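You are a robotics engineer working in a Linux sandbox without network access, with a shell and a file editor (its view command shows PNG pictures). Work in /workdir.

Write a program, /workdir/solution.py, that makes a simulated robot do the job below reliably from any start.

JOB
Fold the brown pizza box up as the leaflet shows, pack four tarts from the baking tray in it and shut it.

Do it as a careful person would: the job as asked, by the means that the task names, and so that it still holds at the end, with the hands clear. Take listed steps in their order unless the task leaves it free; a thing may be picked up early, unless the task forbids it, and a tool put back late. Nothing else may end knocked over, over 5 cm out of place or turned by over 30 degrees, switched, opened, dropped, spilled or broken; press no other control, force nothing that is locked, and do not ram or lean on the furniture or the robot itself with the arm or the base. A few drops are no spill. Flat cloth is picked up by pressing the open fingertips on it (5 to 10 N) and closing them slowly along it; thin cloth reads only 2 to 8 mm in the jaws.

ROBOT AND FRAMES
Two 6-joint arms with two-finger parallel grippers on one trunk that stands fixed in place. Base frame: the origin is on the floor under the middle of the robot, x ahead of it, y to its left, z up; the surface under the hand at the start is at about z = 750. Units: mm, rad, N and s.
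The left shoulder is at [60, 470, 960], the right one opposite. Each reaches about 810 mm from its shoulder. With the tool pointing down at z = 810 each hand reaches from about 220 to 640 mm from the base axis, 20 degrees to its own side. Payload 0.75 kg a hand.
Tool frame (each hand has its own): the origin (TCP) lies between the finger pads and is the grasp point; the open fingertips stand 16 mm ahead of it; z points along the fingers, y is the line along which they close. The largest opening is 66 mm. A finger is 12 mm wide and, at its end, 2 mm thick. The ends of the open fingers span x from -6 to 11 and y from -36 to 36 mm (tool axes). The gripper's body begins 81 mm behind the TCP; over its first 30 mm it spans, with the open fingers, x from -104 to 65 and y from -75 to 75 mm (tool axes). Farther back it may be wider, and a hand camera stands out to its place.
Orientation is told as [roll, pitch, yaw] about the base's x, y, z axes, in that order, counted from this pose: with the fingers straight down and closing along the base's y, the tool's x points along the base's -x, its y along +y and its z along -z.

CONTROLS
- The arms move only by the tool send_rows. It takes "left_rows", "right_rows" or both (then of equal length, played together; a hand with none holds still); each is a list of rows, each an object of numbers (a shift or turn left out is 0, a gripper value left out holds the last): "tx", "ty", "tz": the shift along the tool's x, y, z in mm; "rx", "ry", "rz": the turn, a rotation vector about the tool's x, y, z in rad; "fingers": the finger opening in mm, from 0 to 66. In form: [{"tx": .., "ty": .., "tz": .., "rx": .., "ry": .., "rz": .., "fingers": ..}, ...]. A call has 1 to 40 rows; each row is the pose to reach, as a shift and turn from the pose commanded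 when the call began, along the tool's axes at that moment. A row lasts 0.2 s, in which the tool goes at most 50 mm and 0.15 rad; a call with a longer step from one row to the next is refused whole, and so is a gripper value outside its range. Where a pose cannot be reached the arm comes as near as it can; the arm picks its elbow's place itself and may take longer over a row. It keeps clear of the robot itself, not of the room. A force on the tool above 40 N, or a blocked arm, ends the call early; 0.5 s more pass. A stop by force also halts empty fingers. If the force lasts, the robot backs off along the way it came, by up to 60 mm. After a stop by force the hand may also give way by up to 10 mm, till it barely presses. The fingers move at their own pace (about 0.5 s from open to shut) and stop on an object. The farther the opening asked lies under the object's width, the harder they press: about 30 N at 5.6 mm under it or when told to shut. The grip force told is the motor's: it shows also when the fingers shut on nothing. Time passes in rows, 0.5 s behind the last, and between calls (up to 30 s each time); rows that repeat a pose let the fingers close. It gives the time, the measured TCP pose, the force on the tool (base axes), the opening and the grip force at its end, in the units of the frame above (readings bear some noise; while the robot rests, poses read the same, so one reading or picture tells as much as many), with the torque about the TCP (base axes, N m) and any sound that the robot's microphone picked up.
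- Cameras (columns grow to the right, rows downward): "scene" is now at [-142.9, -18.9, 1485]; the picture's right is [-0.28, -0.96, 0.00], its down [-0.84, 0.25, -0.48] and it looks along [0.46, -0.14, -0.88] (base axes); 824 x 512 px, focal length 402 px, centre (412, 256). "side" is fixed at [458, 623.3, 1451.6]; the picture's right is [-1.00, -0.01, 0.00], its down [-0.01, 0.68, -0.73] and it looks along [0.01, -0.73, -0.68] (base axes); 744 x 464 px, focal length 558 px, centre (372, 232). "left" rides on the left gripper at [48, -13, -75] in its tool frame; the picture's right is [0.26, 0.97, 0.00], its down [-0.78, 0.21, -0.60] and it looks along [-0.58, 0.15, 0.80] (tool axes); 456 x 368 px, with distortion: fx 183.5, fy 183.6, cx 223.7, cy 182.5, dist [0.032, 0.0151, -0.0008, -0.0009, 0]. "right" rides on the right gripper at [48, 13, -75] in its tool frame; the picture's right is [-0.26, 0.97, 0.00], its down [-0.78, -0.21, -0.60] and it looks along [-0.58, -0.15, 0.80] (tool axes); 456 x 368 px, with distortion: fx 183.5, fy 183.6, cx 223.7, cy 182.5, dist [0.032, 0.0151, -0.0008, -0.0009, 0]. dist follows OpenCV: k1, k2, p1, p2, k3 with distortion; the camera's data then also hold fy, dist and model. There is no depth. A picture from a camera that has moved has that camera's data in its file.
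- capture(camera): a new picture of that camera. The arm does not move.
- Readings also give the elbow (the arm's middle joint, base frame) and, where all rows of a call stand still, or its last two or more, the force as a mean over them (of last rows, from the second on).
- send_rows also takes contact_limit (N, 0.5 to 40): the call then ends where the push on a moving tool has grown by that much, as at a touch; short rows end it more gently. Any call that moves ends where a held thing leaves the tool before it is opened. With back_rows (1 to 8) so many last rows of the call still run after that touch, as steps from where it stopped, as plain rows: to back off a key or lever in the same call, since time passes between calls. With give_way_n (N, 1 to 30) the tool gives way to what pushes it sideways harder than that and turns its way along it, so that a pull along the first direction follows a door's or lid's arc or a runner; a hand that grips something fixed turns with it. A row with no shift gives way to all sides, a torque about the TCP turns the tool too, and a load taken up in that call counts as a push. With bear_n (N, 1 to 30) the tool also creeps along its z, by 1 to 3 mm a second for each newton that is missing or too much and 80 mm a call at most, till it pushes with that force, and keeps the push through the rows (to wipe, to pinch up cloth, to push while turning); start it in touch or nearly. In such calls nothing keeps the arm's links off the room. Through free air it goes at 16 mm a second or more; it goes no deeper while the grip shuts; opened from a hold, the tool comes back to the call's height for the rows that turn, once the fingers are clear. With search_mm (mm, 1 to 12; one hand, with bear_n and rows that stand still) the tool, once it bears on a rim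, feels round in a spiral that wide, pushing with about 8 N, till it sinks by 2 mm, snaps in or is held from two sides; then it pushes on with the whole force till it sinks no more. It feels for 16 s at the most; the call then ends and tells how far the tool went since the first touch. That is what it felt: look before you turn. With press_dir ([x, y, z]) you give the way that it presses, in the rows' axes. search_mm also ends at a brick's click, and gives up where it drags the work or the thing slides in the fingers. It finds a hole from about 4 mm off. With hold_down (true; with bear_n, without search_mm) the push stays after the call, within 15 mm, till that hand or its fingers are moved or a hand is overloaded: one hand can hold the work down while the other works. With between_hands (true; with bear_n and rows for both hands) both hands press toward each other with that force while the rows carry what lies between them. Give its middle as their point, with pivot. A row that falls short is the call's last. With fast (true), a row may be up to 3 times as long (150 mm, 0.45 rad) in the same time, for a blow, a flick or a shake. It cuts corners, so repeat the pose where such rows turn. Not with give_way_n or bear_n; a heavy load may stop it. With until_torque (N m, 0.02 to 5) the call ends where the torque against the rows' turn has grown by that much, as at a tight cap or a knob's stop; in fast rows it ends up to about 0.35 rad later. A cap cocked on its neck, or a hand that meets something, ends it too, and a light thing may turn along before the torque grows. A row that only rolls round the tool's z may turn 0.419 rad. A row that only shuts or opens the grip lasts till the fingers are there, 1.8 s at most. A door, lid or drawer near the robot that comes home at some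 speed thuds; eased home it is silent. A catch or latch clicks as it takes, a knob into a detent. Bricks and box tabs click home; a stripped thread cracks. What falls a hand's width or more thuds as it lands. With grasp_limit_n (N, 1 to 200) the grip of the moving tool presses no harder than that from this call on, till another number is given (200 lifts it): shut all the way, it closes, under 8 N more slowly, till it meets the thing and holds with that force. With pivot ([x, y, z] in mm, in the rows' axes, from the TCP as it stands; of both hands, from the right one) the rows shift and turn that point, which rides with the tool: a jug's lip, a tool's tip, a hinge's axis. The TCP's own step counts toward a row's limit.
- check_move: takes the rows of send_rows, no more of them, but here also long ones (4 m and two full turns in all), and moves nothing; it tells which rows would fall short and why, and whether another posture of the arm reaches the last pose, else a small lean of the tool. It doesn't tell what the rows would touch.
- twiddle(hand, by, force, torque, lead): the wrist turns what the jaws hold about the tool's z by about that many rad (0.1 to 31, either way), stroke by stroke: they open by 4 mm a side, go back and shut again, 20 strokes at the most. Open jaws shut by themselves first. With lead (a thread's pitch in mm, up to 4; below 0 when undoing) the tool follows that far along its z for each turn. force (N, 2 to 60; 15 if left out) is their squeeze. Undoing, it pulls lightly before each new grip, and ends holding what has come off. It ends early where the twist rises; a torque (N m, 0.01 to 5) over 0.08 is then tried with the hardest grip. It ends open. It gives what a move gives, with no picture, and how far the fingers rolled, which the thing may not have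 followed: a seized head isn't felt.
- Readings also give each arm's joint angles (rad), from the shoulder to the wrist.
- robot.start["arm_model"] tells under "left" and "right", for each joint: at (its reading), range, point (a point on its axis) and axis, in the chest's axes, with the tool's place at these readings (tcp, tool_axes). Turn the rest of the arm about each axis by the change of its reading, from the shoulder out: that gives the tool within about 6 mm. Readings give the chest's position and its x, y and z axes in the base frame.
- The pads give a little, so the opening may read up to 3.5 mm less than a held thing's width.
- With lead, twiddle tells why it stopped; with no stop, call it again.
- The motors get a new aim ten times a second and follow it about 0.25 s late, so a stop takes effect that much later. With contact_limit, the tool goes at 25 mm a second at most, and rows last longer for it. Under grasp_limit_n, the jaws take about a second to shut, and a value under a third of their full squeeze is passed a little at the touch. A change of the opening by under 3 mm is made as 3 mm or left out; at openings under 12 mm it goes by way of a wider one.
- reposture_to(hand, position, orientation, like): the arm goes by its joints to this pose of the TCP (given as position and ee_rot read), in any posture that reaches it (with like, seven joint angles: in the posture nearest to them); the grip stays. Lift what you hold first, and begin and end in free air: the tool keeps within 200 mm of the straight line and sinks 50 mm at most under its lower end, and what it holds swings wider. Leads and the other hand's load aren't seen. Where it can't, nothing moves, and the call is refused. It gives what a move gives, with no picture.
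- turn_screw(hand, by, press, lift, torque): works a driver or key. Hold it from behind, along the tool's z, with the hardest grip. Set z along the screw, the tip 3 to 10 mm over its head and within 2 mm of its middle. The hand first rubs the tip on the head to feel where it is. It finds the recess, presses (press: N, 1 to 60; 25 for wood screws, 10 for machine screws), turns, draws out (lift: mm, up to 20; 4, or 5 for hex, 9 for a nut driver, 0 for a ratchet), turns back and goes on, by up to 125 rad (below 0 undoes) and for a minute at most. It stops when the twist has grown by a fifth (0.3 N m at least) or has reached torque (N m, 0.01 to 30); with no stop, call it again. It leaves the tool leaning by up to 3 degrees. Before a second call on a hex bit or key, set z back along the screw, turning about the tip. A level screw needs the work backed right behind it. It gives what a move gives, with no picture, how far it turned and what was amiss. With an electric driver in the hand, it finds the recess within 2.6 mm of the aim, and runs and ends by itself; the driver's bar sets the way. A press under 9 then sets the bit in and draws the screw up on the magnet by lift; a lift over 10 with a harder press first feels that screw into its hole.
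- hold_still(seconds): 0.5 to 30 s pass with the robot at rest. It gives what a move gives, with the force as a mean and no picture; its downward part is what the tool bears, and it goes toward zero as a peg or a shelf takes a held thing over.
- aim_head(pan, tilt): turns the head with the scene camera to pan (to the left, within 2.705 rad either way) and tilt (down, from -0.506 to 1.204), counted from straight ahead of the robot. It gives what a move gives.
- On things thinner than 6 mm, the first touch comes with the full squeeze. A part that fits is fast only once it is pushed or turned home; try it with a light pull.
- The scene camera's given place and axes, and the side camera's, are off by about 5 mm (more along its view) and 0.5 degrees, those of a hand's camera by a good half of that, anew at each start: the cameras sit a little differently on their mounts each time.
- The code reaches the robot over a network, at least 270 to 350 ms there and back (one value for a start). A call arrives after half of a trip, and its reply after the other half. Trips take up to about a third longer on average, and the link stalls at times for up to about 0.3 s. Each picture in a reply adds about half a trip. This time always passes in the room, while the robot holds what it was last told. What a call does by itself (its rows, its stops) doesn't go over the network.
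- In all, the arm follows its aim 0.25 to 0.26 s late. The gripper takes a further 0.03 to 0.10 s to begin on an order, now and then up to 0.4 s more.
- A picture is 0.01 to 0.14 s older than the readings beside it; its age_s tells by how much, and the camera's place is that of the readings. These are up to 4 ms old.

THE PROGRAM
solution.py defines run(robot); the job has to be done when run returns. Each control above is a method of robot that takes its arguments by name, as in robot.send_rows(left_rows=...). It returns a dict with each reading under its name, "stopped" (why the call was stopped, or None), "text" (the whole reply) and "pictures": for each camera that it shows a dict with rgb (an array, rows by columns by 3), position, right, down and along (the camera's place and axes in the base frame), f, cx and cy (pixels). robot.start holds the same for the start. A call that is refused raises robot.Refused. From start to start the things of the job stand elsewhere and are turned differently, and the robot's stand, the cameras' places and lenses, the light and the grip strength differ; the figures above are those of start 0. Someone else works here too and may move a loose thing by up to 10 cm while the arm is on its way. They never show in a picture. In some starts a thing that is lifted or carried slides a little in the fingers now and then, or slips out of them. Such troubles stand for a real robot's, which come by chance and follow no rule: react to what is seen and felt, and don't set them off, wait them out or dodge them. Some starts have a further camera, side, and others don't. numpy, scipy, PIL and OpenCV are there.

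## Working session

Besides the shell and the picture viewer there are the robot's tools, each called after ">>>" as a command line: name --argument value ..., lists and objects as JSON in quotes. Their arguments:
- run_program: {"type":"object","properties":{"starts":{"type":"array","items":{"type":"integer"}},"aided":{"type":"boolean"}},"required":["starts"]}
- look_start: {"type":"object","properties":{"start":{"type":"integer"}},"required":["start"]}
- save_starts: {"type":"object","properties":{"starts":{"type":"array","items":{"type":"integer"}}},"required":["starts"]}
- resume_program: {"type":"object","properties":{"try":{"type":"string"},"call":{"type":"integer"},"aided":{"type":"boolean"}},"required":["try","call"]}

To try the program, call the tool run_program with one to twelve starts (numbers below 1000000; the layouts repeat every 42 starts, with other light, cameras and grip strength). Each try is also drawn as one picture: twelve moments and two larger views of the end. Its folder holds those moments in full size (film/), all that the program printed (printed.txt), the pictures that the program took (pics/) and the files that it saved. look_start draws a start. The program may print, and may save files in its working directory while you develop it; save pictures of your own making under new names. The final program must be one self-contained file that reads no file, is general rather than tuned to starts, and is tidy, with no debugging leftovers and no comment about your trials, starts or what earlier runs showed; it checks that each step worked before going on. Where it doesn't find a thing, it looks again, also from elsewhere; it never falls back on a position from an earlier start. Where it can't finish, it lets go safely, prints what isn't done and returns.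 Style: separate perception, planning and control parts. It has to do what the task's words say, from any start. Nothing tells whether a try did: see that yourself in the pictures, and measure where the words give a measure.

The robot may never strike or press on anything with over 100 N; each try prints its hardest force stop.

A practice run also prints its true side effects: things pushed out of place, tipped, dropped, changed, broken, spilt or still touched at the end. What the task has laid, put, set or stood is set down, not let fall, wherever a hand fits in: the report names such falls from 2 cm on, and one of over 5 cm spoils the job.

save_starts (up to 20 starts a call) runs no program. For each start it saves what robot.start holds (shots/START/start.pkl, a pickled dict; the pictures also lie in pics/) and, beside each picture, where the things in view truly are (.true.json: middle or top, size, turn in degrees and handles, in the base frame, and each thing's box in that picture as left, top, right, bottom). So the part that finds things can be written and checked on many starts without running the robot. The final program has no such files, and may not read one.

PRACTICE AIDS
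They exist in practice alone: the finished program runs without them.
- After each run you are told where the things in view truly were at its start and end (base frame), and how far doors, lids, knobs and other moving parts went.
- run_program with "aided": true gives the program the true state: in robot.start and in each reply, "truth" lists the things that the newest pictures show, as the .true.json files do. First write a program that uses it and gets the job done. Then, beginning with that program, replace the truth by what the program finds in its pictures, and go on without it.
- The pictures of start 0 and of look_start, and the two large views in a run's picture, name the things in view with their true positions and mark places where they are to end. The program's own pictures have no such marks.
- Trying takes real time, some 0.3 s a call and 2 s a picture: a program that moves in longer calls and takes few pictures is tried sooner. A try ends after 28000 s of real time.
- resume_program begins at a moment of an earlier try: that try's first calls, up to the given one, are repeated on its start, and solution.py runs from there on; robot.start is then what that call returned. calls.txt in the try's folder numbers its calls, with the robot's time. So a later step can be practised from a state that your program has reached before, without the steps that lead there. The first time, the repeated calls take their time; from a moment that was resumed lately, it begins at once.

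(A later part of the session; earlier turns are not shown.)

```bash
cd /workdir && cat src/e_arm.py src/f_job.py
```

```text
# ==========================================================================
# Control: one arm
# ==========================================================================

class Failure(Exception):
    """A step that could not be done."""


class Arm:
    """Moves the fingertips to true poses, with the joints' lag and give allowed for."""
    STIFFNESS = np.array([80.0, 270, 230, 55, 80, 10])
    ROW_SHIFT, ROW_TURN = 42.0, 7.5

    def __init__(self, robot, name):
        self.robot, self.name, self.reply = robot, name, robot.start
        self.chain = Chain(robot.start['arm_model'][name], np.array(robot.start['chest position']))
        stated = inv(self.read_pose()) @ View(robot.start['pictures'][name]).frame
        self.stated_mount = stated
        self.calibration = Calibration(self.chain, stated)
        self.way = np.zeros(6)
        self.aim = self.joints()
        self.trim = np.zeros(6)
        self.sent = None

    def reading(self, key):
        return self.reply[f'{self.name}_{key}']

    def read_pose(self):
        rotation = Rotation.from_euler('xyz', self.reading('ee_rot')).as_matrix()
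        return pose(rotation @ DOWN[:3, :3], self.reading('position'))

    def joints(self):
        return self.chain.solve(self.read_pose(), np.array(self.reading('joint angles'))[Chain.USED])[0]

    def tip(self, joints=None):
        return self.calibration.tool(self.joints() if joints is None else joints) @ TIP

    def picture(self):
        view = View(self.robot.capture(camera=self.name)['pictures'][self.name])
        if self.calibration.mount is self.stated_mount and self.reading('width') > OPEN - 1:
            mount = find_mount(view, self.stated_mount)
            self.calibration.mount = self.stated_mount if mount is None else mount
        view.mask_fingers(self.calibration.mount, self.reading('width'))
        return view

    def solve(self, tip, near):
        return self.calibration.joints(tip @ inv(TIP), near)

    def posture(self, tip):
        """The elbow-up joints for a tip frame, with the wrist's roll nearest to its middle; None if out of reach."""
        away = tip[:2, 3] - self.chain.shoulder[:2]
        bearing = math.atan2(away[1], away[0])
        roll = (bearing - math.radians(heading(tip @ DOWN)) + math.pi) % (2 * math.pi) - math.pi
        joints, miss = self.solve(tip, np.array([bearing, 0.5, 1.5, 0, 1.2, roll]))
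        low, high = self.chain.limits.T
        return joints if miss < 0.5 and joints[2] > 0.4 and (joints > low + 0.05).all() and (
            joints < high - 0.05).all() else None

    def lag(self, joints):
        """How far the command must lead the joints, given the way that each last went."""
        tool = self.chain.frame(joints)
        lever = np.linalg.norm((tool[:3, 3] - 150 * tool[:3, 2] - self.chain.shoulder)[:2])
        rising, falling = np.array([3, -5, 1, 4, 3, 5]), np.array([-3, -0.072 * lever, -11, -5, -5, -5])
        return (rising * (1 + self.way) + falling * (1 - self.way)) / 2000

    def command(self, joints, step):
        """The pose to send so that the joints come to these angles and the tips press as asked."""
        self.way = np.clip(self.way + (joints - self.aim) / 0.002, -1, 1)
        self.aim = joints
        tool, jacobian = self.chain.forward(joints)
        force = np.array([0, 0, -step.press])
        lever = tool[:3, :3] @ (TIP[:3, 3] + (0, step.lever, 0))
        torque = jacobian.T @ np.r_[force, np.cross(lever, force)] / 1000
        return self.chain.frame(joints + self.trim + self.lag(joints) + torque / self.STIFFNESS)

    def settle(self):
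        """In free air, gives the arm an absolute command, from which rows can be counted."""
        target = self.command(self.joints(), Step(None))
        angles = Rotation.from_matrix((target @ DOWN)[:3, :3]).as_euler('xyz')
        self.reply = self.robot.reposture_to(hand=self.name, position=target[:3, 3].tolist(),
                                             orientation=angles.tolist())
        self.sent, self.in_step = target, True

    def true_up(self):
        """In free air, adds to the next commands what the joints fell short by."""
        short = np.clip(self.aim - self.joints(), -0.015, 0.015)
        self.way = np.clip(self.way + short / 0.002 * (self.way * short > 0), -1, 1)
        self.trim = self.trim + short

    def load(self):
        """The upward force on the fingertips, and where it acts along the tool's y."""
        axes, force = self.tip()[:3, :3], np.array(self.reading('force'))
        torque = np.array(self.reading('ft_torque')) * 1000 - np.cross(axes @ TIP[:3, 3], force)
        return force[2], -torque @ axes[:, 0] / max(force[2], 3)

    def follow(self, steps, **options):
        """Runs the steps; where the grip merely lost what it pinched, it goes on with the rest."""
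        rows = []
        for step in steps:
            joints, miss = self.solve(step.tip, self.aim)
            if miss > 2:
                raise Failure(f'a pose is out of the {self.name} arm\'s reach')
            target = self.command(joints, step)
            rows += [(target, step.fingers)]
        while rows:
            rows = self.send(rows, options)

    def send(self, rows, options):
        """Sends the first rows in one call and returns those that are still to do."""
        spread, last = [], self.sent
        for target, fingers in rows:
            change = untwist(inv(last) @ target)
            count = math.ceil(max(np.linalg.norm(change[:3]) / 48, np.linalg.norm(change[3:]) / 8.4, 1e-6))
            spread += [(blend(last, target, (i + 1) / count), fingers) for i in range(count)]
            last = target
        now = spread[:40]
        message = []
        for target, fingers in now:
            change = untwist(inv(self.sent) @ target)
            row = dict(zip(('tx', 'ty', 'tz', 'rx', 'ry', 'rz'), [*change[:3], *np.radians(change[3:])]))
            message.append({**row, **({} if fingers is None else {'fingers': fingers})})
        message = [{key: float(value) for key, value in row.items()} for row in message]
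        if 'bear_n' in options:
            options, self.in_step = {**options, 'press_dir': (-self.sent[2, :3]).tolist()}, False
        self.reply = self.robot.send_rows(**{self.name + '_rows': message}, **options)
        reason = self.reply['stopped']
        if not reason:
            self.sent = now[-1][0]
            return spread[40:]
        print('   STOP', reason[:90], self.reading('force'))
        self.sent, self.in_step = self.read_pose(), False
        if 'left the tool' not in reason:
            self.aim = self.joints()
            raise Failure(f'the {self.name} arm was {reason}')
        return spread[int(reason.split('row')[1].split()[0]):]

    def route(self, tip, fingers=None):
        """Steps along the straight line to a tip frame, turning the way that the wrist allows."""
        goal = self.posture(tip)
        if goal is None:
            raise Failure(f'a pose is out of the {self.name} arm\'s reach')
        begin, start = self.aim, self.tip(self.aim)
        turns = [self.tip(begin + share * (goal - begin)) for share in np.linspace(0, 1, 9)]
        angle = sum(np.linalg.norm(untwist(inv(a) @ b)[3:]) for a, b in zip(turns, turns[1:]))
        count = math.ceil(max(np.linalg.norm(tip[:3, 3] - start[:3, 3]) / self.ROW_SHIFT, angle / self.ROW_TURN, 1))
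        steps = []
        for share in np.arange(1, count + 1) / count:
            frame = self.tip(begin + share * (goal - begin))
            frame[:3, 3] = start[:3, 3] + share * (tip[:3, 3] - start[:3, 3])
            steps.append(Step(frame, fingers))
        return steps + steps[-1:]

    def travel(self, tip, fingers=None):
        self.trim = np.zeros(6)
        if self.sent is None or not self.in_step:
            self.settle()
        self.follow(self.route(tip, fingers))

    def grip(self, widths, **options):
        rows = [(self.sent, width) for width in widths]
        while rows:
            rows = self.send(rows, options)

    def wait(self, seconds):
        self.reply = self.robot.hold_still(seconds=seconds)


# ==========================================================================
# Control: the job
# ==========================================================================

BEAR, NIP = 15.0, 13.0


class Job:
    HOVER = 70.0

    def __init__(self, robot):
        self.robot = robot
        self.right, self.left = Arm(robot, 'right'), Arm(robot, 'left')
        self.box = None
        self.folds = {}
        self.spreads = {}

    # ---- keeping track of the box ----

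    def find_box(self):
        view = View(self.robot.start['pictures']['scene'])
        self.box, score = search_box(view, view.frame, shift(420, -240, TABLE), self.folds, 200, 49)
        if score < 0.45:
            raise Failure('the box was not found')

    def match(self, arm, view, box, guesses, spread, spread_turn):
        """The best fit of the box to a hand's picture, starting from this frame; None if it is poor."""
        calibration = arm.calibration
        if spread:
            calibration.expect_box(box, spread, spread_turn)
        seen_at, doubt = calibration.predict(arm.joints())
        fits = [fit_box(view, seen_at, inv(calibration.mount), doubt, {**self.folds, **guess},
                        {**self.spreads, **{name: 12.0 for name in guess}}) for guess in guesses]
        fit = max(filter(None, fits), key=lambda f: (f.matched - 4 * f.missed) / (f.matched + f.missed + 20), default=None)
        return fit if fit and fit.matched >= max(25, 1.3 * fit.missed) else None

    def look(self, guesses=({},), spread=8.0, spread_turn=3.0, arm=None):
        """Measures the box from where the hand is, trying each guess of the changed folds."""
        arm = arm or self.right
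        for attempt in range(2):
            view = arm.picture()
            camera = arm.calibration.tool(arm.joints()) @ arm.calibration.mount
            fit = self.match(arm, view, self.box, guesses, spread, spread_turn)
            if fit is None:
                found, _ = search_box(view, camera, self.level_box(), {**self.folds, **guesses[-1]}, 126, 35)
                fit = self.match(arm, view, found, guesses, 10, 4)
            if fit:
                break
            if attempt:
                raise Failure('the box is not where it was expected')
            arm.travel(self.level_box() @ shift(z=50) @ OVERVIEW, OPEN)
        arm.calibration.update(arm.joints(), fit)
        self.box = arm.calibration.tool(arm.joints()) @ arm.calibration.mount @ fit.seen_at
        self.folds = fit.folds
        self.spreads = {name: max(value, 1.5) for name, value in fit.spreads.items()}
        return fit

    def level_box(self):
        return shift(*self.box[:3, 3]) @ turn(z=heading(self.box))

    def hover(self, place, guesses=({},), **spreads):
        """Goes to a tip frame given in the box frame and looks, again if the box has moved."""
        for _ in range(3):
            self.right.travel(self.box @ place, OPEN)
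            fit = self.look(guesses, **spreads)
            guesses, spreads = ({},), {}
            off = untwist(inv(self.box @ place) @ self.right.tip())
            if np.linalg.norm(off[:3]) < 40 and np.linalg.norm(off[3:]) < 12:
                break
        return fit

    def overview(self, guesses=({},)):
        self.hover(OVERVIEW, guesses, spread=15, spread_turn=5)

    def survey(self):
        """Views of the blank at rest from several sides, which calibrate the arm."""
        views = [shift(0, -130, 140) @ turn(z=90), shift(-130, -150, 110) @ turn(x=30),
                 shift(-30, -40, 140) @ turn(z=-70) @ turn(x=30), shift(-70, -60, 90) @ turn(z=90) @ turn(x=35)]
        spread = 20
        for place in views:
            if self.right.posture(self.box @ place @ DOWN) is not None:
                self.right.travel(self.box @ place @ DOWN, OPEN)
                self.look(spread=spread)
                spread = 0

    # ---- moving the box ----

    def drag(self, way):
        """Slides the flat blank with both fingertips pressed on its floor."""
        grip = shift(-30, -20, CARD) @ turn(z=90) @ DOWN
        self.hover(shift(z=self.HOVER) @ grip)
        start = self.level_box()
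        steps = [Step(start @ shift(z=rise) @ grip) for rise in (40, 15, 5)]
        count = int(np.linalg.norm(way) / 12) + 1
        for share in [0, 0] + list(np.arange(1, count + 1) / count) + [1, 1]:
            steps.append(Step(shift(*way * share) @ start @ grip, OPEN, 9.0))
        steps += [Step(shift(*way, rise) @ start @ grip) for rise in (5, 30, 70, 110, 110)]
        self.right.follow(steps)
        self.box = shift(*way * 0.85) @ start
        self.overview()

    def carry(self, goal):
        """Slides and turns the box by its raised near side."""
        self.hover(shift(z=self.HOVER) @ face_grip('near side', 85))
        start = self.level_box()
        grip = face_grip('near side', 85)
        self.right.follow([Step(start @ shift(z=rise) @ grip, OPEN) for rise in (40, 15, 0, 0)] +
                          [Step(start @ grip, 0.0)], grasp_limit_n=200)
        if not 0.0 < self.right.reading('width') < 8:
            print('   grip?', self.right.reading('width'))
        angle = heading(inv(start) @ goal)
        count = int(max(np.linalg.norm((goal - start)[:2, 3]) / 15, abs(angle) / 4)) + 1
        for share in np.arange(1, count + 1) / count:
            self.box = shift(*(goal - start)[:2, 3] * share) @ start @ turn(z=angle * share)
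            steps = [] if share * count < 1.5 else steps
            steps.append(Step(self.box @ grip))
        steps += [Step(self.box @ grip), Step(self.box @ grip, 30.0)]
        self.right.follow(steps + [Step(self.box @ shift(z=rise) @ grip, OPEN) for rise in (5, 30, 70, 70)])
        self.overview([{'near side': self.folds['near side']}])

    # ---- folding ----

    def rock(self, plan, roll):
        """Rolls the pressing hand till both fingertips bear, and returns that roll."""
        arm, rising = self.right, False
        for _ in range(9):
            inward = -plan.sign * arm.load()[1] / (OPEN / 2)
            if inward > -0.3 and (rising or inward < 0.6):
                break
            rising = inward <= -0.3
            roll += 0.6 if rising else -1.2
            arm.follow(placed(self.box, [plan.step(roll, OPEN)]), bear_n=BEAR)
        return roll

    def pinch(self, plan, goal):
        """One stroke that folds a flap farther."""
        arm, roll = self.right, -3.0 if plan.angle < 10 else -0.5
        arm.follow(placed(self.box, plan.near(roll)))
        arm.true_up()
        arm.follow(placed(self.box, plan.land(roll)), grasp_limit_n=NIP)
        if arm.load()[0] < BEAR - 3:
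            self.tips(plan, 'light')
            arm.follow(placed(self.box, [plan.step(roll, OPEN)] * 3), bear_n=BEAR)
        self.tips(plan, 'land')
        if plan.angle < 10:
            roll = self.rock(plan, roll)
        if plan.angle < 40:
            arm.grip([OPEN - 4, plan.nip()])
            self.tips(plan, 'nip %.1f' % roll)
            plan.anchor(inv(self.box) @ arm.tip(), arm.reading('width'))
        arm.follow(placed(self.box, plan.fold(roll, goal)), bear_n=BEAR)
        self.tips(plan, 'swept %.0f' % plan.reached); self.peek()
        if plan.reached >= goal:
            arm.wait(6)
        arm.follow(placed(self.box, plan.release()))

    def crease(self, name, length, flipped, least, goal, along=0.0):
        """Folds a flap that lies on the table till it rests at the least angle or more."""
        def plan():
            return Pinch(crease_frame(name) @ shift(along), length, flipped, max(self.folds.get(name, 0.0), 0.0))

        guesses = ({},)
        for _ in range(9):
            if plan().angle >= least:
                return
            self.hover(plan().above(self.HOVER), guesses)
            stroke = plan()
            self.pinch(stroke, goal)
            guesses = [{name: rest} for rest in np.linspace(stroke.angle, rest_after(stroke.reached) + 8, 4)]
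            if stroke.angle > 4:
                self.overview(guesses)
                guesses = ({},)
            goal = min(goal + 8 * (stroke.inset > 30), 178)
        raise Failure(f'the {name} does not stay up')
```

```bash
cd /workdir && cat src/c_see.py
```

```text
# ==========================================================================
# Perception
# ==========================================================================

class View:
    """One picture with its camera."""

    def __init__(self, picture):
        self.frame = pose(square_up([picture[k] for k in ('right', 'down', 'along')]), picture['position'])
        self.focal = np.array([picture['f'], picture.get('fy', picture['f'])])
        self.centre = np.array([picture['cx'], picture['cy']]) - 0.5
        self.distortion = np.array(picture.get('dist', np.zeros(5)), float)
        self.image = cv2.GaussianBlur(np.asarray(picture['rgb'], np.float32), (0, 0), 0.6)
        self.size = np.array(self.image.shape[1::-1])
        self.blinds = []

    def project(self, points):
        depth = np.maximum(points[..., 2], 1e-3)
        x, y = points[..., 0] / depth, points[..., 1] / depth
        k1, k2, p1, p2, k3 = self.distortion
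        r2 = np.minimum(x * x + y * y, 9)
        k = 1 + r2 * (k1 + r2 * (k2 + r2 * k3))
        bent = [x * k + 2 * p1 * x * y + p2 * (r2 + 2 * x * x), y * k + p1 * (r2 + 2 * y * y) + 2 * p2 * x * y]
        return np.clip(np.stack(bent, -1) * self.focal + self.centre, -9999, 9999)

    def mask_fingers(self, mount, width):
        """Notes, for each finger, the planes through the camera that bound what it hides."""
        back = inv(mount)
        self.blinds = []
        for sign in (1, -1):
            within = apply(back, (2, sign * (width / 2 + 5), 0))
            planes = [np.cross(apply(back, start), back[:3, :3] @ way)
                      for start, way, _, _ in finger_lines(sign, width)]
            self.blinds.append(unit(np.array([plane * np.sign(plane @ within) for plane in planes])))

    def shows(self, points, margin=3):
        pixels = self.project(points)
        shown = (points[..., 2] > 20) & ((pixels > margin) & (pixels < self.size - 1 - margin)).all(-1)
        for planes in self.blinds:
            shown &= (unit(points) @ planes.T).min(-1) < -margin / self.focal[0]
        return shown

    def sample(self, pixels, image=None):
        pixels = pixels.astype(np.float32)
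        return cv2.remap(self.image if image is None else image, pixels[..., 0], pixels[..., 1], cv2.INTER_LINEAR)

    def normals(self, points, along, outward):
        """Pixels of edge points, the edges' outward normals there, and their pixels per mm."""
        pixels = self.project(points)
        run = self.project(points + along) - pixels
        normal = unit(run[:, ::-1] * (1, -1))
        normal *= np.sign(np.sum(normal * (self.project(points + outward) - pixels), 1))[:, None]
        return pixels, normal, np.linalg.norm(run, axis=1)


def warmth(colour):
    return (colour[..., 0] - colour[..., 2]) / (colour[..., 0] + colour[..., 2] + 30)


def brightness(colour):
    return colour.sum(-1)


def card_to_ground(inner, outer):
    """How clearly brown card gives way to a paler, colder ground."""
    likely = ((brightness(outer) > 0.62 * brightness(inner)) & (brightness(inner) > 40)
              & (inner[..., 2] > 0.3 * inner[..., 0]))
    return likely * (warmth(inner) - warmth(outer)) / 0.07


def dark_to_light(inner, outer):
    return (brightness(outer) - brightness(inner)) / (brightness(outer) + brightness(inner) + 30) / 0.25


def find_edges(view, pixels, normals, reach, contrast):
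    """Offsets along the normals of the clearest steps in colour, and whether each is clear enough."""
    steps = np.arange(-reach - 3, reach + 3.01, 0.5)
    profile = view.sample(pixels[:, None] + normals[:, None] * steps[None, :, None])
    smooth = cv2.blur(profile, (3, 1))
    inner, outer, steps = smooth[:, 1:-11], smooth[:, 11:-1], steps[6:-6]
    score = contrast(inner, outer) * (1 - 0.4 * (steps / reach) ** 2)
    rows, best = np.arange(len(pixels)), score.argmax(1)
    inner, outer = inner[rows, best], outer[rows, best]
    window = profile[rows[:, None], best[:, None] + np.arange(1, 12)]
    mix = np.einsum('nkc,nc->nk', window - outer[:, None], inner - outer)
    mix /= np.sum((inner - outer) ** 2, 1)[:, None] + 1e-6
    return steps[best] - 2.75 + 0.5 * np.clip(mix, 0, 1).sum(1), score[rows, best] > 1


def robust_step(jacobian, offsets, found, scale, prior, at):
    """A step that moves edges onto their offsets, the pictures' information, and what is left over."""
    step = np.zeros(len(at))
    for _ in range(6):
        weights = found / (1 + ((offsets - jacobian @ step) / scale) ** 2) ** 2 / (3 * scale ** 2)
        information = jacobian.T @ (jacobian * weights[:, None])
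        step = np.linalg.solve(information + prior, jacobian.T @ (weights * offsets) - prior @ at)
    return step, information, offsets - jacobian @ step


def finger_lines(sign, width):
    """The outline of a fingertip in the tool frame: each line's start, way, outward side and clear stretch."""
    return (((8.8, sign * (width / 2 + 1), 16), (0.163, sign * 0.567, -1), (1, 0, 0), range(2, 23, 2)),
            ((-1.3, sign * width / 2, 16), (1, 0, 0), (0, -sign, 0), range(2, 9)),
            ((-1.3, sign * width / 2, 16), (-0.35, sign * 0.095, -1), (-1, 0, 0), range(2, 23, 2)))


def find_mount(view, stated):
    """Where a hand camera sits on its tool, from the open fingertips in its picture; None if unclear."""
    rows = [(np.add(start, np.multiply(way, s)), way, outward)
            for sign in (1, -1) for start, way, outward, stretch in finger_lines(sign, OPEN) for s in stretch]
    points, along, outward = np.array(rows, float).transpose(1, 0, 2)
    back, offset = inv(stated), np.zeros(3)
    for reach in (14, 8, 4, 3):
        pixels, normals, _ = view.normals(apply(back, points - offset), along @ stated[:3, :3],
                                          outward @ stated[:3, :3])
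        offsets, found = find_edges(view, pixels, normals, reach, dark_to_light)
        jacobian = slopes(lambda x: np.sum(view.project(apply(back, points - x)) * normals, 1), offset)
        step, _, left = robust_step(jacobian, offsets, found, max(0.6, reach / 3), np.eye(3) / 25, offset)
        offset += step
    good = (found & (np.abs(left) < 0.8)).reshape(2, -1).mean(1)
    return shift(*offset) @ stated if good.min() > 0.7 else None


def tint(view):
    """Each pixel's warmth over that of the white table, and its brightness as a share of the table's."""
    blue = view.image[..., 2]
    table = np.median(view.image[blue >= np.percentile(blue, 88)], axis=0)
    return warmth(view.image) - warmth(table), brightness(view.image) / brightness(table)


def card_map(view):
    """1 where the picture shows card, -1 where it shows the table, 0 where it shows something else."""
    warm, light = tint(view)
    card = np.clip((warm - 0.1) / 0.04, -1, 1)
    return (card * np.where(card > 0, (warm < 0.33) & (light > 0.15), light > 0.5)).astype(np.float32)


def box_probes(eye, folds):
    """Points on the card (sign 1) and on the table round it (sign -1), as seen from an eye in the box frame."""
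    frames = panel_frames(folds)
    grid = np.mgrid[-170:171:17, -385:230:17].reshape(2, -1).T.astype(float)
    ring = np.array([(cos(a), sin(a), 0) for a in range(0, 360, 45)])
    on_card = np.vstack([apply(frames[name], np.insert(grid[inside(panel.outline, grid)], 2, CARD, 1))
                         for name, panel in PANELS.items()])
    ground = np.insert(grid, 2, 0, 1)

    def covered(points, radius):
        return np.array([np.isfinite(ray_hits(frames, eye, points + radius * r).min(0)) for r in ring])

    on_card = on_card[covered(on_card, 4).all(0) & ~covered(on_card, 40).all(0)]
    ground = ground[~covered(ground, 4).any(0) & covered(ground, 32).any(0)]
    return np.vstack([on_card, ground]), np.r_[np.ones(len(on_card)), -np.ones(len(ground))]


def search_box(view, camera, guess, folds, reach, reach_turn):
    """The box's frame on the table that best explains where the picture shows card, and how well (up to 1)."""
    card, back = card_map(view), inv(camera)
    best = None
    for gap, gap_turn in ((14, 7), (4, 2)):
        points, signs = box_probes(apply(inv(guess), camera[:3, 3]), folds)
        line = np.arange(-(reach // gap), reach // gap + 1) * gap
        moves = np.array([(x, y, 0) for x in line for y in line], float)
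        best = (-np.inf,)
        for angle in np.arange(-(reach_turn // gap_turn), reach_turn // gap_turn + 1) * gap_turn:
            turned = guess @ turn(z=angle)
            seen = apply(back @ turned, points) + (moves @ back[:3, :3].T)[:, None]
            shown = view.shows(seen)
            votes = (view.sample(view.project(seen), card) * shown) @ signs
            scores = votes / (shown.sum(1) + 40) - np.linalg.norm(moves, axis=1) * 2e-4 - abs(angle) * 4e-4
            if scores.max() > best[0]:
                best = scores.max(), shift(*moves[scores.argmax()]) @ turned
        guess, reach, reach_turn = best[1], 16, 8
    return guess, best[0]


Outline = namedtuple('Outline', 'panels points pixels normals')


def box_outline(view, seen_at, folds):
    """The card's edges that should stand out against the table; seen_at is the box in the camera's frame."""
    frames = panel_frames(folds)
    panels = EDGES[:, 0].astype(int)
    maps = np.array(list(frames.values()))[panels]
    flat = np.c_[EDGES[:, 1:3], np.full(len(panels), CARD / 2)]
    points = np.einsum('nij,nj->ni', maps[:, :3, :3], flat) + maps[:, :3, 3]
    along, face = np.einsum('nij,nj->ni', maps[:, :3, :2], EDGES[:, 3:5]), maps[:, :3, 2]
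    eye = inv(seen_at)[:3, 3]
    distance = np.linalg.norm(points - eye, axis=1)
    outward = unit(np.cross(along, points - eye))
    outward *= np.sign(np.sum(outward * np.cross(along, face), 1))[:, None]
    hits = ray_hits(frames, eye, points)
    hits[panels, np.arange(len(panels))] = np.inf
    good = hits.min(0) > 1 - 2.5 / distance
    skin = np.sign(np.sum(outward * face, 1)) * CARD / 2
    flat[:, 2] += skin
    points += face * skin[:, None]
    pixel = distance / view.focal[0]
    for gap in (1.5, 3.5):
        good &= np.isinf(ray_hits(frames, eye, points + outward * (gap * pixel)[:, None]).min(0))
    points = apply(seen_at, points)
    pixels, normals, scale = view.normals(points, along @ seen_at[:3, :3].T, outward @ seen_at[:3, :3].T)
    good &= view.shows(points, 4) & (scale * pixel > 0.25)
    return Outline(panels[good], flat[good], pixels[good], normals[good])


Fit = namedtuple('Fit', 'seen_at folds spreads information matched missed')


def fit_box(view, seen_at, pivot, doubt, folds, spreads, reaches=(22, 14, 9, 5, 3, 3)):
    """Adjusts the box's place in the camera's frame (as a twist about the pivot, with covariance
    doubt) and the folds named in spreads, till the outline lies on the picture's edges."""
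    names = list(spreads)
    prior = np.diag([0.0] * 6 + [spreads[name] ** -2.0 for name in names])
    prior[:6, :6] = np.linalg.inv(doubt)
    change = np.zeros(len(prior))

    def state(x):
        bent = {name: folds.get(name, 0.0) + by for name, by in zip(names, x[6:])}
        return pivot @ twist(x) @ inv(pivot) @ seen_at, {**folds, **bent}

    def across(x):
        place, bent = state(x)
        maps = (place @ np.array(list(panel_frames(bent).values())))[outline.panels]
        points = np.einsum('nij,nj->ni', maps[:, :3, :3], outline.points) + maps[:, :3, 3]
        return np.sum(view.project(points) * outline.normals, 1)

    for reach in reaches:
        outline = box_outline(view, *state(change))
        if len(outline.panels) < 12:
            return None
        offsets, found = find_edges(view, outline.pixels, outline.normals, reach, card_to_ground)
        step, information, left = robust_step(slopes(across, change), offsets, found,
                                              max(0.8, reach / 4), prior, change)
        change = change + step
    matched = found & (np.abs(left) < 1.5)
    lit = brightness(view.sample(outline.pixels[:, None] + outline.normals[:, None] * [[[-3], [3]]]))
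    hidden = lit[:, 1] < 0.65 * np.median(lit[:, 0])
    total = np.linalg.inv(information + prior)
    return Fit(*state(change), dict(zip(names, np.sqrt(np.diag(total))[6:])),
               np.linalg.inv(total[:6, :6]) - prior[:6, :6], int(matched.sum()), int((~matched & ~hidden).sum()))


class Calibration:
    """A Kalman filter over an arm's joint offsets (6), its tool offset (6) and the box's place (x, y, z, yaw)."""
    STRAY = np.diag(np.square([0.8, 0.8, 0.8, 0.25, 0.25, 0.25]))

    def __init__(self, chain, mount):
        self.chain, self.mount = chain, mount
        self.state = np.r_[np.zeros(14), TABLE, 0]
        self.doubt = np.diag(np.square([0.5, 1, 1.5, 2.5, 2.5, 3, 10, 10, 6, 2, 2, 2, 0, 0, 1.5, 0]))
        home = chain.frame(chain.zero)
        self.correct(lambda x: (self.tool(chain.zero, x) - home)[:3, 3], np.eye(3) * 5.0 ** 2)

    def tool(self, joints, state=None):
        state = self.state if state is None else state
        return self.chain.frame(joints + np.radians(state[:6])) @ twist(state[6:12])

    def joints(self, tool, near):
        """The joint readings at which the tool truly is at this frame, and what they miss it by."""
        offsets = np.radians(self.state[:6])
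        joints, miss = self.chain.solve(tool @ inv(twist(self.state[6:12])), near + offsets)
        return joints - offsets, miss

    def box(self, state=None):
        state = self.state if state is None else state
        return shift(*state[12:15]) @ turn(z=state[15])

    def expect_box(self, frame, spread, spread_turn):
        loose = [12, 13, 15]
        self.state[loose] = frame[0, 3], frame[1, 3], heading(frame)
        self.doubt[loose] = self.doubt[:, loose] = 0
        self.doubt[loose, loose] = np.square([spread, spread, spread_turn])

    def box_from_tool(self, joints, state=None):
        return inv(self.tool(joints, state)) @ self.box(state)

    def predict(self, joints):
        """The box in the camera's frame, and the covariance of that as a twist about the tool."""
        now = self.box_from_tool(joints)
        jacobian = slopes(lambda x: untwist(self.box_from_tool(joints, x) @ inv(now)), self.state)
        return inv(self.mount) @ now, jacobian @ self.doubt @ jacobian.T + self.STRAY

    def update(self, joints, fit):
        seen = self.mount @ fit.seen_at
        noise = np.linalg.inv(fit.information + 1e-5 * np.eye(6)) + self.STRAY
        self.correct(lambda x: untwist(self.box_from_tool(joints, x) @ inv(seen)), noise)

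    def correct(self, error, noise):
        state = self.state
        for _ in range(3):
            jacobian = slopes(error, state)
            gain = self.doubt @ jacobian.T @ np.linalg.inv(jacobian @ self.doubt @ jacobian.T + noise)
            state = self.state - gain @ (error(state) + jacobian @ (self.state - state))
        self.state = state
        self.doubt = self.doubt - gain @ jacobian @ self.doubt
        self.doubt = (self.doubt + self.doubt.T) / 2
```

```bash
cd /workdir && cat dev/harness.py dev/x1.py dev/build.py dev/o.sh dev/off.py dev/dry.py dev/mont.py
```

```text
import pickle, base64, time, builtins, traceback
_out = open('out.txt', 'w') if not globals().get('DRY') else None
def print(*a):
    builtins.print(*a, file=_out, flush=True)
NAMES = {'right side': 'near side', 'left side': 'far side', 'right front ear': 'near front ear', 'left front ear': 'far front ear',
         'right back ear': 'near back ear', 'left back ear': 'far back ear', 'front wall': 'front', 'wall top': 'top', 'inner wall': 'inner',
         'back wall': 'back', 'lid': 'lid', 'lid flap': 'flap', 'right lid wing': 'near wing', 'left lid wing': 'far wing'}
def f1(v): return '[' + ' '.join('%.1f' % x for x in np.ravel(v)) + ']'
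def short(n): return ''.join(w[0] for w in n.split()) if ' ' in n else n
class Spy:
    def __init__(s, robot, n):
        s.robot, s.n, s.start, s.truth, s.log, s.Refused = robot, n, robot.start, robot.start.get('truth', []), [], robot.Refused
    def __getattr__(s, name):
        f = getattr(s.robot, name)
        def call(**k):
            r = f(**k); s.n += 1
            if r.get('truth') and r.get('pictures'): s.truth = r['truth']
            s.last = r
            for line in r['text'].split('\n'):
                if 'sound' in line or 'click' in line or 'thud' in line: print('   HEARD', s.n, line)
            return r
        return call
    def true_folds(s):
        return {NAMES.get(t['name'][16:], t['name']): t['now'] for t in s.truth if 'now' in t}
    def true_box(s):
        b = [t for t in s.truth if t['name'] == 'brown pizza box']
        return shift(b[0]['centre'][0], b[0]['centre'][1], 750) @ turn(z=b[0]['yaw'] - 180) if b else None
LOOKS, MOVES = [], []
class Dev(Job):
    def look(s, *a, **k):
        arm = k.get('arm') or s.right
        before = dict(box=s.box, folds=dict(s.folds), spreads=dict(s.spreads), cal=pickle.dumps(arm.calibration.__dict__ | {'chain': None}), a=a, k={x: y for x, y in k.items() if x != 'arm'}, joints=arm.joints(), arm=arm.name)
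        t = time.time()
        try:
            fit = Job.look(s, *a, **k)
        finally:
            LOOKS.append(dict(before, n=s.robot.n, pic=s.robot.last['pictures'].get(arm.name), truth=s.robot.true_folds(), tbox=s.robot.true_box(), after=(s.box, dict(s.folds))))
        tf = s.robot.true_folds(); tb = s.robot.true_box()
        names = [n for n in PANELS if abs(s.folds.get(n, 0)) > 2 or abs(tf.get(n, 0)) > 2]
        print(s.robot.n, 'look %d/%d' % (fit.matched, fit.missed), 'box', f1([*s.box[:3, 3], heading(s.box)]), 'tilt', f1(np.degrees(s.box[:2, 2])), 'true', f1([*tb[:2, 3], heading(tb)]) if tb is not None else '',
              ' '.join('%s=%.0f(%s)' % (short(n), s.folds.get(n, 0), '%.0f' % tf[n] if n in tf else '?') for n in names))
        if k.get('cheat', CHEAT):
            for n in tf:
                if abs(tf[n] - s.folds.get(n, 0)) > 6: s.folds[n] = tf[n]; s.spreads[n] = 3.0; print('   cheat', n)
        return fit
    def peek(s, tag='', cam='right'):
        s.robot.capture(camera=cam); tb = s.robot.true_box()
        print(s.robot.n, 'peek', tag, f1([*tb[:2, 3], heading(tb)]) if tb is not None else '', ' '.join('%s=%.0f' % (short(n), v) for n, v in sorted(s.robot.true_folds().items()) if abs(v) > 2))
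    def tell(s, tag, frame=None, arm=None):
        arm = arm or s.right; frame = s.box if frame is None else frame
        T = inv(frame) @ arm.tip(); A = inv(frame) @ arm.tip(arm.aim)
        print(s.robot.n, tag, 't%.0f' % arm.reply['time'], 'tip', f1(T[:3, 3]), 'err', f1((T - A)[:3, 3]), 'rot', f1(untwist(T @ inv(A))[3:]), 'F', f1(frame[:3, :3].T @ arm.reading('force')), 'w', arm.reading('width'), 'g', arm.reading('grasp_force'))
    def tips(s, p, tag):
        R = s.right; C = s.box @ p.crease; T = inv(C) @ R.tip(); w = R.reading('width')
        a, b = apply(T, [(0, -p.sign * w / 2, 0), (0, p.sign * w / 2, 0)])
        print(s.robot.n, tag, 'inner', f1(a[1:]), '/%.0f' % p.inset, 'outer', f1(b[1:]), 'w', w, 'g', R.reading('grasp_force'), 'F', f1(C[:3, :3].T @ R.reading('force')))
    def save(s, name):
        arms = {a.name: {k: v for k, v in a.__dict__.items() if k not in ('robot', 'chain', 'calibration', 'reply')} | {'reply': {k: v for k, v in a.reply.items() if k not in ('pictures', 'truth', 'arm_model', 'text')}, 'chain': a.chain.__dict__,
                'calibration': {k: v for k, v in a.calibration.__dict__.items() if k != 'chain'}} for a in (s.right, s.left)}
        pickle.dump(dict(n=s.robot.n, arms=arms, job={k: v for k, v in s.__dict__.items() if k not in ('robot', 'right', 'left')}), open(f'state_{name}.pkl', 'wb'))
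        print('saved', name, s.robot.n)
CHEAT = True
_send = Arm.send
def send(s, rows, options):
    out = _send(s, rows, options)
    MOVES.append(dict(n=s.robot.n, arm=s.name, sent=s.sent, joints=s.joints(), aim=s.aim, way=s.way, ok=s.in_step, left=len(out), force=s.reading('force'), torque=s.reading('ft_torque')))
    return out
Arm.send = send
def run(robot):
    if STATE:
        st = pickle.loads(base64.b64decode(STATE)); spy = Spy(robot, st['n'])
        job = Dev.__new__(Dev); job.__dict__.update(st['job']); job.robot = spy
        for name, d in st['arms'].items():
            a = Arm.__new__(Arm); a.__dict__.update(d); a.robot = spy
            a.chain = Chain.__new__(Chain); a.chain.__dict__.update(d['chain'])
            a.calibration = Calibration.__new__(Calibration); a.calibration.__dict__.update(d['calibration'], chain=a.chain)
            setattr(job, name, a)
    else:
        job = Dev(Spy(robot, 0))
    t = time.time()
    try:
        exp(job)
    except Failure as e:
        print('FAILURE', e); builtins.print('FAILURE', e)
    except Exception as e:
        print(traceback.format_exc()); builtins.print('CRASH', e)
    finally:
        job.save('end'); pickle.dump(dict(looks=LOOKS, moves=MOVES), open('log.pkl', 'wb')); print('real %.0f s' % (time.time() - t))
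def exp(j):
    R = j.right
    j.find_box(); print('found', f1([*j.box[:2, 3], heading(j.box)]))
    j.survey(); print('mount', f1(R.calibration.mount[:3, 3] - R.stated_mount[:3, 3]))
    print('cal', f1(R.calibration.state), f1(np.sqrt(np.diag(R.calibration.doubt))))
    for _ in range(2):
        away = j.box[:2, 3] - R.chain.shoulder[:2]
        if np.linalg.norm(away) < 480: break
        j.drag(np.array([0, math.sqrt(max(460 ** 2 - away[0] ** 2, 150 ** 2)) - away[1]]) * 1.1)
    j.save('cal')
    j.crease('near side', WALL, 0, 80, 148); j.save('near')
    x = np.clip(j.box[0, 3], 390, 430)
    j.carry(shift(x, -280 - (x - 390), 750)); j.save('moved')
    j.crease('far side', WALL, 1, 80, 148); j.save('sides')
"""build.py [exp.py [run checkpoint]]: joins src into solution.py, with an experiment and a saved state if given."""
import sys, glob, base64, pickle, py_compile, time
parts = sorted(glob.glob('/workdir/src/*.py'))
text = ''.join(open(p).read() for p in parts)
if len(sys.argv) > 1:
    state = 'None'
    if len(sys.argv) > 2:
        d = glob.glob(f'/workdir/runs/{sys.argv[2]}*')[0]
        blob = open(f'{d}/state_{sys.argv[3]}.pkl', 'rb').read()
        state = repr(base64.b64encode(blob)); print('resume', d.split('/')[-1], 'call', pickle.loads(blob)['n'])
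    text += f'\nSTATE = {state}\n' + open('/workdir/dev/harness.py').read() + open(sys.argv[1]).read()
open('/workdir/solution.py', 'w').write(text)
py_compile.compile('/workdir/solution.py', doraise=True); print(time.strftime('%H:%M'))
#!/bin/bash
# o.sh run [from-pattern [lines]]: a run's log, shortened
sed -n "/${2:-.}/,\$p" /workdir/runs/$1*/out.txt | sed -e 's/ tilt \[[^]]*\]//' -e 's/ true \[\([^]]*\)\]/ T[\1]/' -e 's/\.0\b//g' | head -${3:-400}
"""Offline tools: the program's parts with the logs of a run."""
import pickle, glob, sys, json
from PIL import Image
for _p in sorted(glob.glob('/workdir/src/*.py')): exec(compile(open(_p).read(), _p, 'exec'))
def f1(v): return '[' + ' '.join('%.1f' % x for x in np.ravel(v)) + ']'
def short(n): return ''.join(w[0] for w in n.split()) if ' ' in n else n
def load(run):
    d = glob.glob(f'/workdir/runs/{run}*')[0]
    log = pickle.load(open(d + '/log.pkl', 'rb')); st = pickle.load(open(d + '/state_end.pkl', 'rb')); chains = {}
    for h, a in st['arms'].items():
        chains[h] = Chain.__new__(Chain); chains[h].__dict__.update(a['chain'])
    return log, chains
def calib(L, chains):
    c = Calibration.__new__(Calibration); c.__dict__.update(pickle.loads(L['cal'])); c.chain = chains[L['arm']]; return c
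def overlay(view, seen_at, folds, k=1.5, tag=''):
    im = cv2.resize(view.image.clip(0, 255).astype(np.uint8), None, fx=k, fy=k, interpolation=cv2.INTER_CUBIC)
    o = box_outline(view, seen_at, folds)
    if len(o.panels):
        off, found = find_edges(view, o.pixels, o.normals, 3, card_to_ground)
        for u, f, d in zip(o.pixels, found, off): cv2.circle(im, tuple(np.int32(np.round(((u + .5) * k - .5) * 4))), 6, (0, 255, 0) if f and abs(d) < 1.5 else (255, 0, 0), -1, cv2.LINE_AA, 2)
    cv2.putText(im, tag, (3, 14), 0, .5, (255, 255, 0)); return im
def sheet(ims, cols=3):
    ims = ims + [ims[0] * 0] * (-len(ims) % cols)
    Image.fromarray(np.vstack([np.hstack(ims[i:i + cols]) for i in range(0, len(ims), cols)])).save('/workdir/v/m.png')
def show(run, ns=None, k=1.3, cols=3):
    log, chains = load(run); ims = []
    for L in log['looks']:
        if ns and L['n'] not in ns: continue
        c = calib(L, chains); nxt = [M for M in log['looks'] if M['n'] > L['n'] and M['arm'] == L['arm']]
        if nxt: c = calib(nxt[0], chains)
        v = View(L['pic']); v.mask_fingers(c.mount, 66)
        ims.append(overlay(v, inv(c.tool(L['joints']) @ c.mount) @ L['after'][0], L['after'][1], k, str(L['n'])))
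    sheet(ims, cols)
def shot(s):
    st = pickle.load(open(f'/workdir/shots/{s}/start.pkl', 'rb')); th = {}
    for f in glob.glob(f'/workdir/shots/{s}/pics/*.true.json'):
        for t in json.load(open(f))['things']:
            if t['name'] == 'tart': th.setdefault('tarts', set()).add(tuple(t['centre']))
            else: th[t['name']] = t
    b = th['brown pizza box']
    return st, th, shift(b['centre'][0], b['centre'][1], 750) @ turn(z=b['yaw'] - 180)
"""Dry run of solution.py against a kinematic stand-in (no pictures) to catch slips of the pen."""
import pickle, sys, numpy as np
g = {'DRY': 1}; exec(open('/workdir/solution.py').read(), g); G = type('G', (), g)
st = pickle.load(open('/workdir/shots/%s/start.pkl' % (sys.argv[1] if len(sys.argv) > 1 else 0), 'rb'))
import json, glob
truth = [t for f in glob.glob('/workdir/shots/%s/pics/*.true.json' % (sys.argv[1] if len(sys.argv) > 1 else 0)) for t in json.load(open(f))['things']]
class Fake:
    class Refused(Exception): pass
    def __init__(s):
        s.start = dict(st, truth=truth); s.t = 0; s.r = dict(s.start)
        s.K = {h: g['Chain'](st['arm_model'][h], np.array(st['chest position'])) for h in ('left', 'right')}
        s.q = {h: s.K[h].zero.copy() for h in s.K}; s.cmd = {h: s.K[h].tool for h in s.K}; s.w = {h: 66. for h in s.K}
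        if g.get('STATE'):
            for h, d in pickle.loads(g['base64'].b64decode(g['STATE']))['arms'].items():
                s.K[h].__dict__.update(d['chain']); s.q[h] = d['aim']; s.cmd[h] = d['sent'] if d['sent'] is not None else s.K[h].tool
    def reply(s):
        r = dict(s.r, stopped=None, text='', time=s.t)
        for h in s.K:
            T = s.cmd[h]; r[h + '_position'] = T[:3, 3]; r[h + '_ee_rot'] = g['Rotation'].from_matrix((T @ g['DOWN'])[:3, :3]).as_euler('xyz')
            r[h + '_joint angles'] = np.insert(s.q[h], 2, 0); r[h + '_width'] = s.w[h]
        return r
    def go(s, h, T):
        s.cmd[h] = T; s.q[h], miss = s.K[h].solve(T, s.q[h]); lo, hi = s.K[h].limits.T
        if miss > 1 or (s.q[h] < lo).any() or (s.q[h] > hi).any(): print('   !! out of reach', h, np.round(s.q[h], 2), miss)
    def reposture_to(s, hand, position, orientation):
        s.go(hand, g['pose'](g['Rotation'].from_euler('xyz', orientation).as_matrix() @ g['DOWN'][:3, :3], position)); s.t += 1.5; return s.reply()
    def send_rows(s, **k):
        for h in s.K:
            rows = k.get(h + '_rows'); A = s.cmd[h]; L = A
            for row in rows or []:
                T = A @ g['twist']([row['tx'], row['ty'], row['tz'], *np.degrees([row['rx'], row['ry'], row['rz']])])
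                d = g['untwist'](g['inv'](L) @ T); assert np.linalg.norm(d[:3]) <= 50 and np.linalg.norm(d[3:]) <= 8.59, d
                assert 0 <= row.get('fingers', 0) <= 66, row
                s.go(h, T); L = T; s.w[h] = row.get('fingers', s.w[h]); s.t += .2
        s.t += .9; return s.reply()
    def capture(s, camera): s.t += .4; return s.reply()
    def hold_still(s, seconds): s.t += seconds; return s.reply()
    def aim_head(s, **k): return s.reply()
def look(s, guesses=({},), *a, **k):
    s.robot.capture(camera='right'); s.folds.update(list(guesses)[-1]); return g['Fit'](0, 0, 0, 0, 99, 0)
g['Job'].look = look; g['CHEAT'] = False
import os; os.chdir('/tmp'); f = Fake(); g['run'](f); print('sim time', f.t)
import sys
from PIL import Image, ImageDraw
# mont.py out cols scale file[:x0,y0,x1,y1][:r] ...
out,cols,sc=sys.argv[1],int(sys.argv[2]),float(sys.argv[3])
ims=[]
for a in sys.argv[4:]:
    p=a.split(':'); im=Image.open(p[0]).convert('RGB')
    for q in p[1:]:
        if q=='r': im=im.rotate(180)
        elif q=='g': im=im.point(lambda v:int(255*(v/255)**0.6))
        else: im=im.crop(tuple(map(int,q.split(','))))
    im=im.resize((int(im.width*sc),int(im.height*sc)),Image.LANCZOS)
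    ImageDraw.Draw(im).text((3,3),p[0].split('/')[-1][:-4],fill=(255,255,0))
    ims.append(im)
w=max(i.width for i in ims); h=max(i.height for i in ims)
M=Image.new('RGB',(w*cols,h*((len(ims)+cols-1)//cols)))
for i,im in enumerate(ims): M.paste(im,(w*(i%cols),h*(i//cols)))
M.save(out)
```

```bash
cd /workdir && cat runs/020_start0/out.txt | cut -c1-260 | tail -70; ls runs/020_start0 runs/020_start0/film
```

```text
found [438.0 -156.0 -23.0]
3 look 143/22 box [440.2 -157.5 750.4 -23.6] tilt [0.1 -0.0] true [438.0 -149.0 -24.0] 
5 look 192/18 box [444.9 -153.6 750.1 -23.3] tilt [0.2 0.0] true [438.0 -149.0 -24.0] 
7 look 157/4 box [446.6 -157.1 749.9 -24.2] tilt [0.2 -0.0] true [438.0 -149.0 -24.0] 
9 look 108/7 box [448.9 -156.0 751.2 -24.8] tilt [0.0 -0.1] true [438.0 -149.0 -24.0] 
mount [0.4 0.7 2.0]
cal [0.7 0.1 -0.2 -4.3 -1.9 1.3 1.5 0.9 2.3 -0.3 -0.5 0.6 448.8 -156.5 750.6 -24.7] [0.4 0.3 0.4 0.2 0.2 1.7 0.9 1.0 1.4 0.2 0.3 1.7 2.7 3.1 1.3 0.6]
11 look 95/3 box [448.7 -157.0 750.0 -24.7] tilt [0.0 -0.1] true [438.0 -149.0 -24.0] 
14 look 138/23 box [446.7 -220.0 750.4 -22.7] tilt [0.0 -0.1] true [438.0 -211.0 -22.0] 
saved cal 14
16 look 93/0 box [447.4 -219.2 750.7 -22.6] tilt [-0.0 0.0] true [438.0 -211.0 -22.0] 
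18 land inner [-11.6 3.0] /12 outer [54.0 -0.5] w 65.7 g 0.1 F [-0.1 -0.9 17.1]
21 nip -1.8 inner [-10.5 2.1] /12 outer [48.0 0.3] w 58.5 g 11.4 F [-3.3 1.4 15.3]
22 swept 55 inner [-8.2 3.6] /10 outer [24.7 37.4] w 47.1 g 0.1 F [-6.5 2.0 21.9]
23 peek  [436.0 -210.0 -22.0] 
27 look 93/0 box [448.3 -217.0 750.6 -22.0] tilt [-0.0 0.0] true [439.0 -208.0 -21.0] 
29 land inner [-11.9 3.1] /12 outer [53.7 -0.5] w 65.7 g 0.0 F [0.0 -0.5 14.8]
32 nip -1.8 inner [-10.6 2.0] /12 outer [48.2 0.2] w 58.8 g 10.9 F [-2.6 0.9 15.5]
33 swept 57 inner [-4.9 4.8] /11 outer [27.2 37.6] w 45.9 g 0.1 F [-3.2 3.8 13.9]
34 peek  [440.0 -209.0 -22.0] ns=20
38 look 92/0 box [449.8 -217.8 750.3 -22.5] tilt [0.0 -0.0] true [441.0 -209.0 -22.0] ns=24(20)
40 land inner [-14.8 2.4] /15 outer [50.9 1.8] w 65.7 g 0.0 F [-3.2 0.8 18.1]
41 nip -0.5 inner [-12.4 2.3] /15 outer [43.7 1.6] w 56.1 g 9.9 F [-2.7 0.8 16.0]
42 swept 83 inner [-5.9 5.0] /13 outer [23.0 35.0] w 41.7 g 11.3 F [-7.2 5.8 17.0]
43 peek  [447.0 -211.0 -22.0] ns=67
47 look 159/14 box [458.5 -222.2 750.4 -23.3] tilt [-0.0 -0.1] true [451.0 -211.0 -23.0] ns=38(33)
49 look 89/5 box [458.4 -220.6 750.7 -23.7] tilt [-0.1 -0.0] true [451.0 -211.0 -23.0] ns=38(33)
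51 land inner [-20.0 1.9] /21 outer [45.4 1.5] w 65.4 g 0.0 F [-2.3 0.9 18.7]
52 nip -0.5 inner [-17.6 2.1] /21 outer [37.3 1.5] w 54.9 g 6.8 F [-2.5 -0.3 14.4]
53 swept 148 inner [-9.5 4.2] /19 outer [-1.3 11.7] w 11.1 g 0.1 F [-5.3 4.4 23.1]
54 peek  [451.0 -210.0 -23.0] ns=121
59 look 157/27 box [475.0 -227.1 751.3 -24.9] tilt [-0.1 -0.0] true [469.0 -217.0 -24.0] ns=72(66)
   cheat near side
61 look 91/9 box [477.0 -225.7 750.5 -24.8] tilt [0.0 -0.0] true [469.0 -217.0 -24.0] ns=66(66)
63 land inner [-38.8 2.3] /39 outer [27.2 1.4] w 66.0 g 0.0 F [-0.3 -1.1 13.9]
64 swept 148 inner [-31.3 8.7] /39 outer [-18.2 18.8] w 16.5 g 4.9 F [-0.2 0.6 13.0]
65 peek  [471.0 -216.0 -24.0] ns=133
70 look 146/38 box [487.6 -231.3 750.6 -25.6] tilt [0.0 -0.1] true [481.0 -221.0 -25.0] ns=77(76)
72 look 88/4 box [488.3 -230.2 750.7 -25.7] tilt [-0.0 0.0] true [481.0 -221.0 -25.0] ns=77(76)
74 land inner [-39.6 2.1] /40 outer [26.4 1.1] w 66.0 g 0.0 F [2.2 -0.6 14.5]
75 swept 156 inner [-33.0 4.4] /40 outer [-14.5 17.2] w 22.5 g 4.8 F [-1.1 -0.3 13.9]
76 peek  [481.0 -220.0 -25.0] nbe=-5 nfe=-5 ns=137
81 look 152/32 box [496.9 -233.9 750.9 -26.2] tilt [-0.0 -0.1] true [491.0 -224.0 -26.0] ns=82(81)
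saved near 81
83 look 134/23 box [498.3 -233.1 750.8 -25.9] tilt [-0.0 -0.0] true [491.0 -224.0 -26.0] ns=82(81)
87 look 147/36 box [430.6 -320.0 750.9 0.1] tilt [0.0 -0.1] true [425.0 -310.0 0.0] ns=83(81)
saved moved 87
89 look 76/0 box [431.8 -317.9 750.4 -0.1] tilt [-0.0 0.0] true [425.0 -310.0 0.0] ns=83(81)
91 land inner [-13.1 3.1] /12 outer [51.8 -0.8] w 65.1 g 0.0 F [1.8 -6.9 15.6]
94 nip -1.8 inner [-5.1 2.0] /12 outer [50.1 0.7] w 55.2 g 8.2 F [-0.1 0.1 10.1]
95 swept 52 inner [7.8 2.3] /7 outer [38.7 36.2] w 45.9 g 0.0 F [-0.5 -1.0 20.2]
96 peek  [437.0 -310.0 2.0] ns=80
100 look 75/0 box [435.6 -322.7 750.5 2.6] tilt [-0.0 0.1] true [429.0 -315.0 3.0] ns=83(80)
102 land inner [-13.0 2.9] /12 outer [51.7 -1.0] w 64.8 g 0.0 F [2.1 -7.5 17.1]
105 nip -1.8 inner [-5.2 2.2] /12 outer [50.0 0.8] w 55.2 g 4.1 F [-0.8 0.9 7.4]
   STOP stopped in row 8 (right hand): the force on the tool passed its limit at 40 N (the reading [1.4, 1.1, 3.4]
FAILURE the right arm was stopped in row 8 (right hand): the force on the tool passed its limit at 40 N (the readings are from after the stop); the commanded pose is now the measured one
saved end 106
real 147 s
runs/020_start0:
calls.txt
film
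film.png
log.pkl
out.txt
pics
printed.txt
solution.py
state_cal.pkl
state_end.pkl
state_moved.pkl
state_near.pkl

runs/020_start0/film:
00_0s.png
01_20s.png
02_45s.png
03_56s.png
04_72s.png
05_90s.png
06_103s.png
07_123s.png
08_141s.png
09_158s.png
10_187s.png
11_205s.png
```

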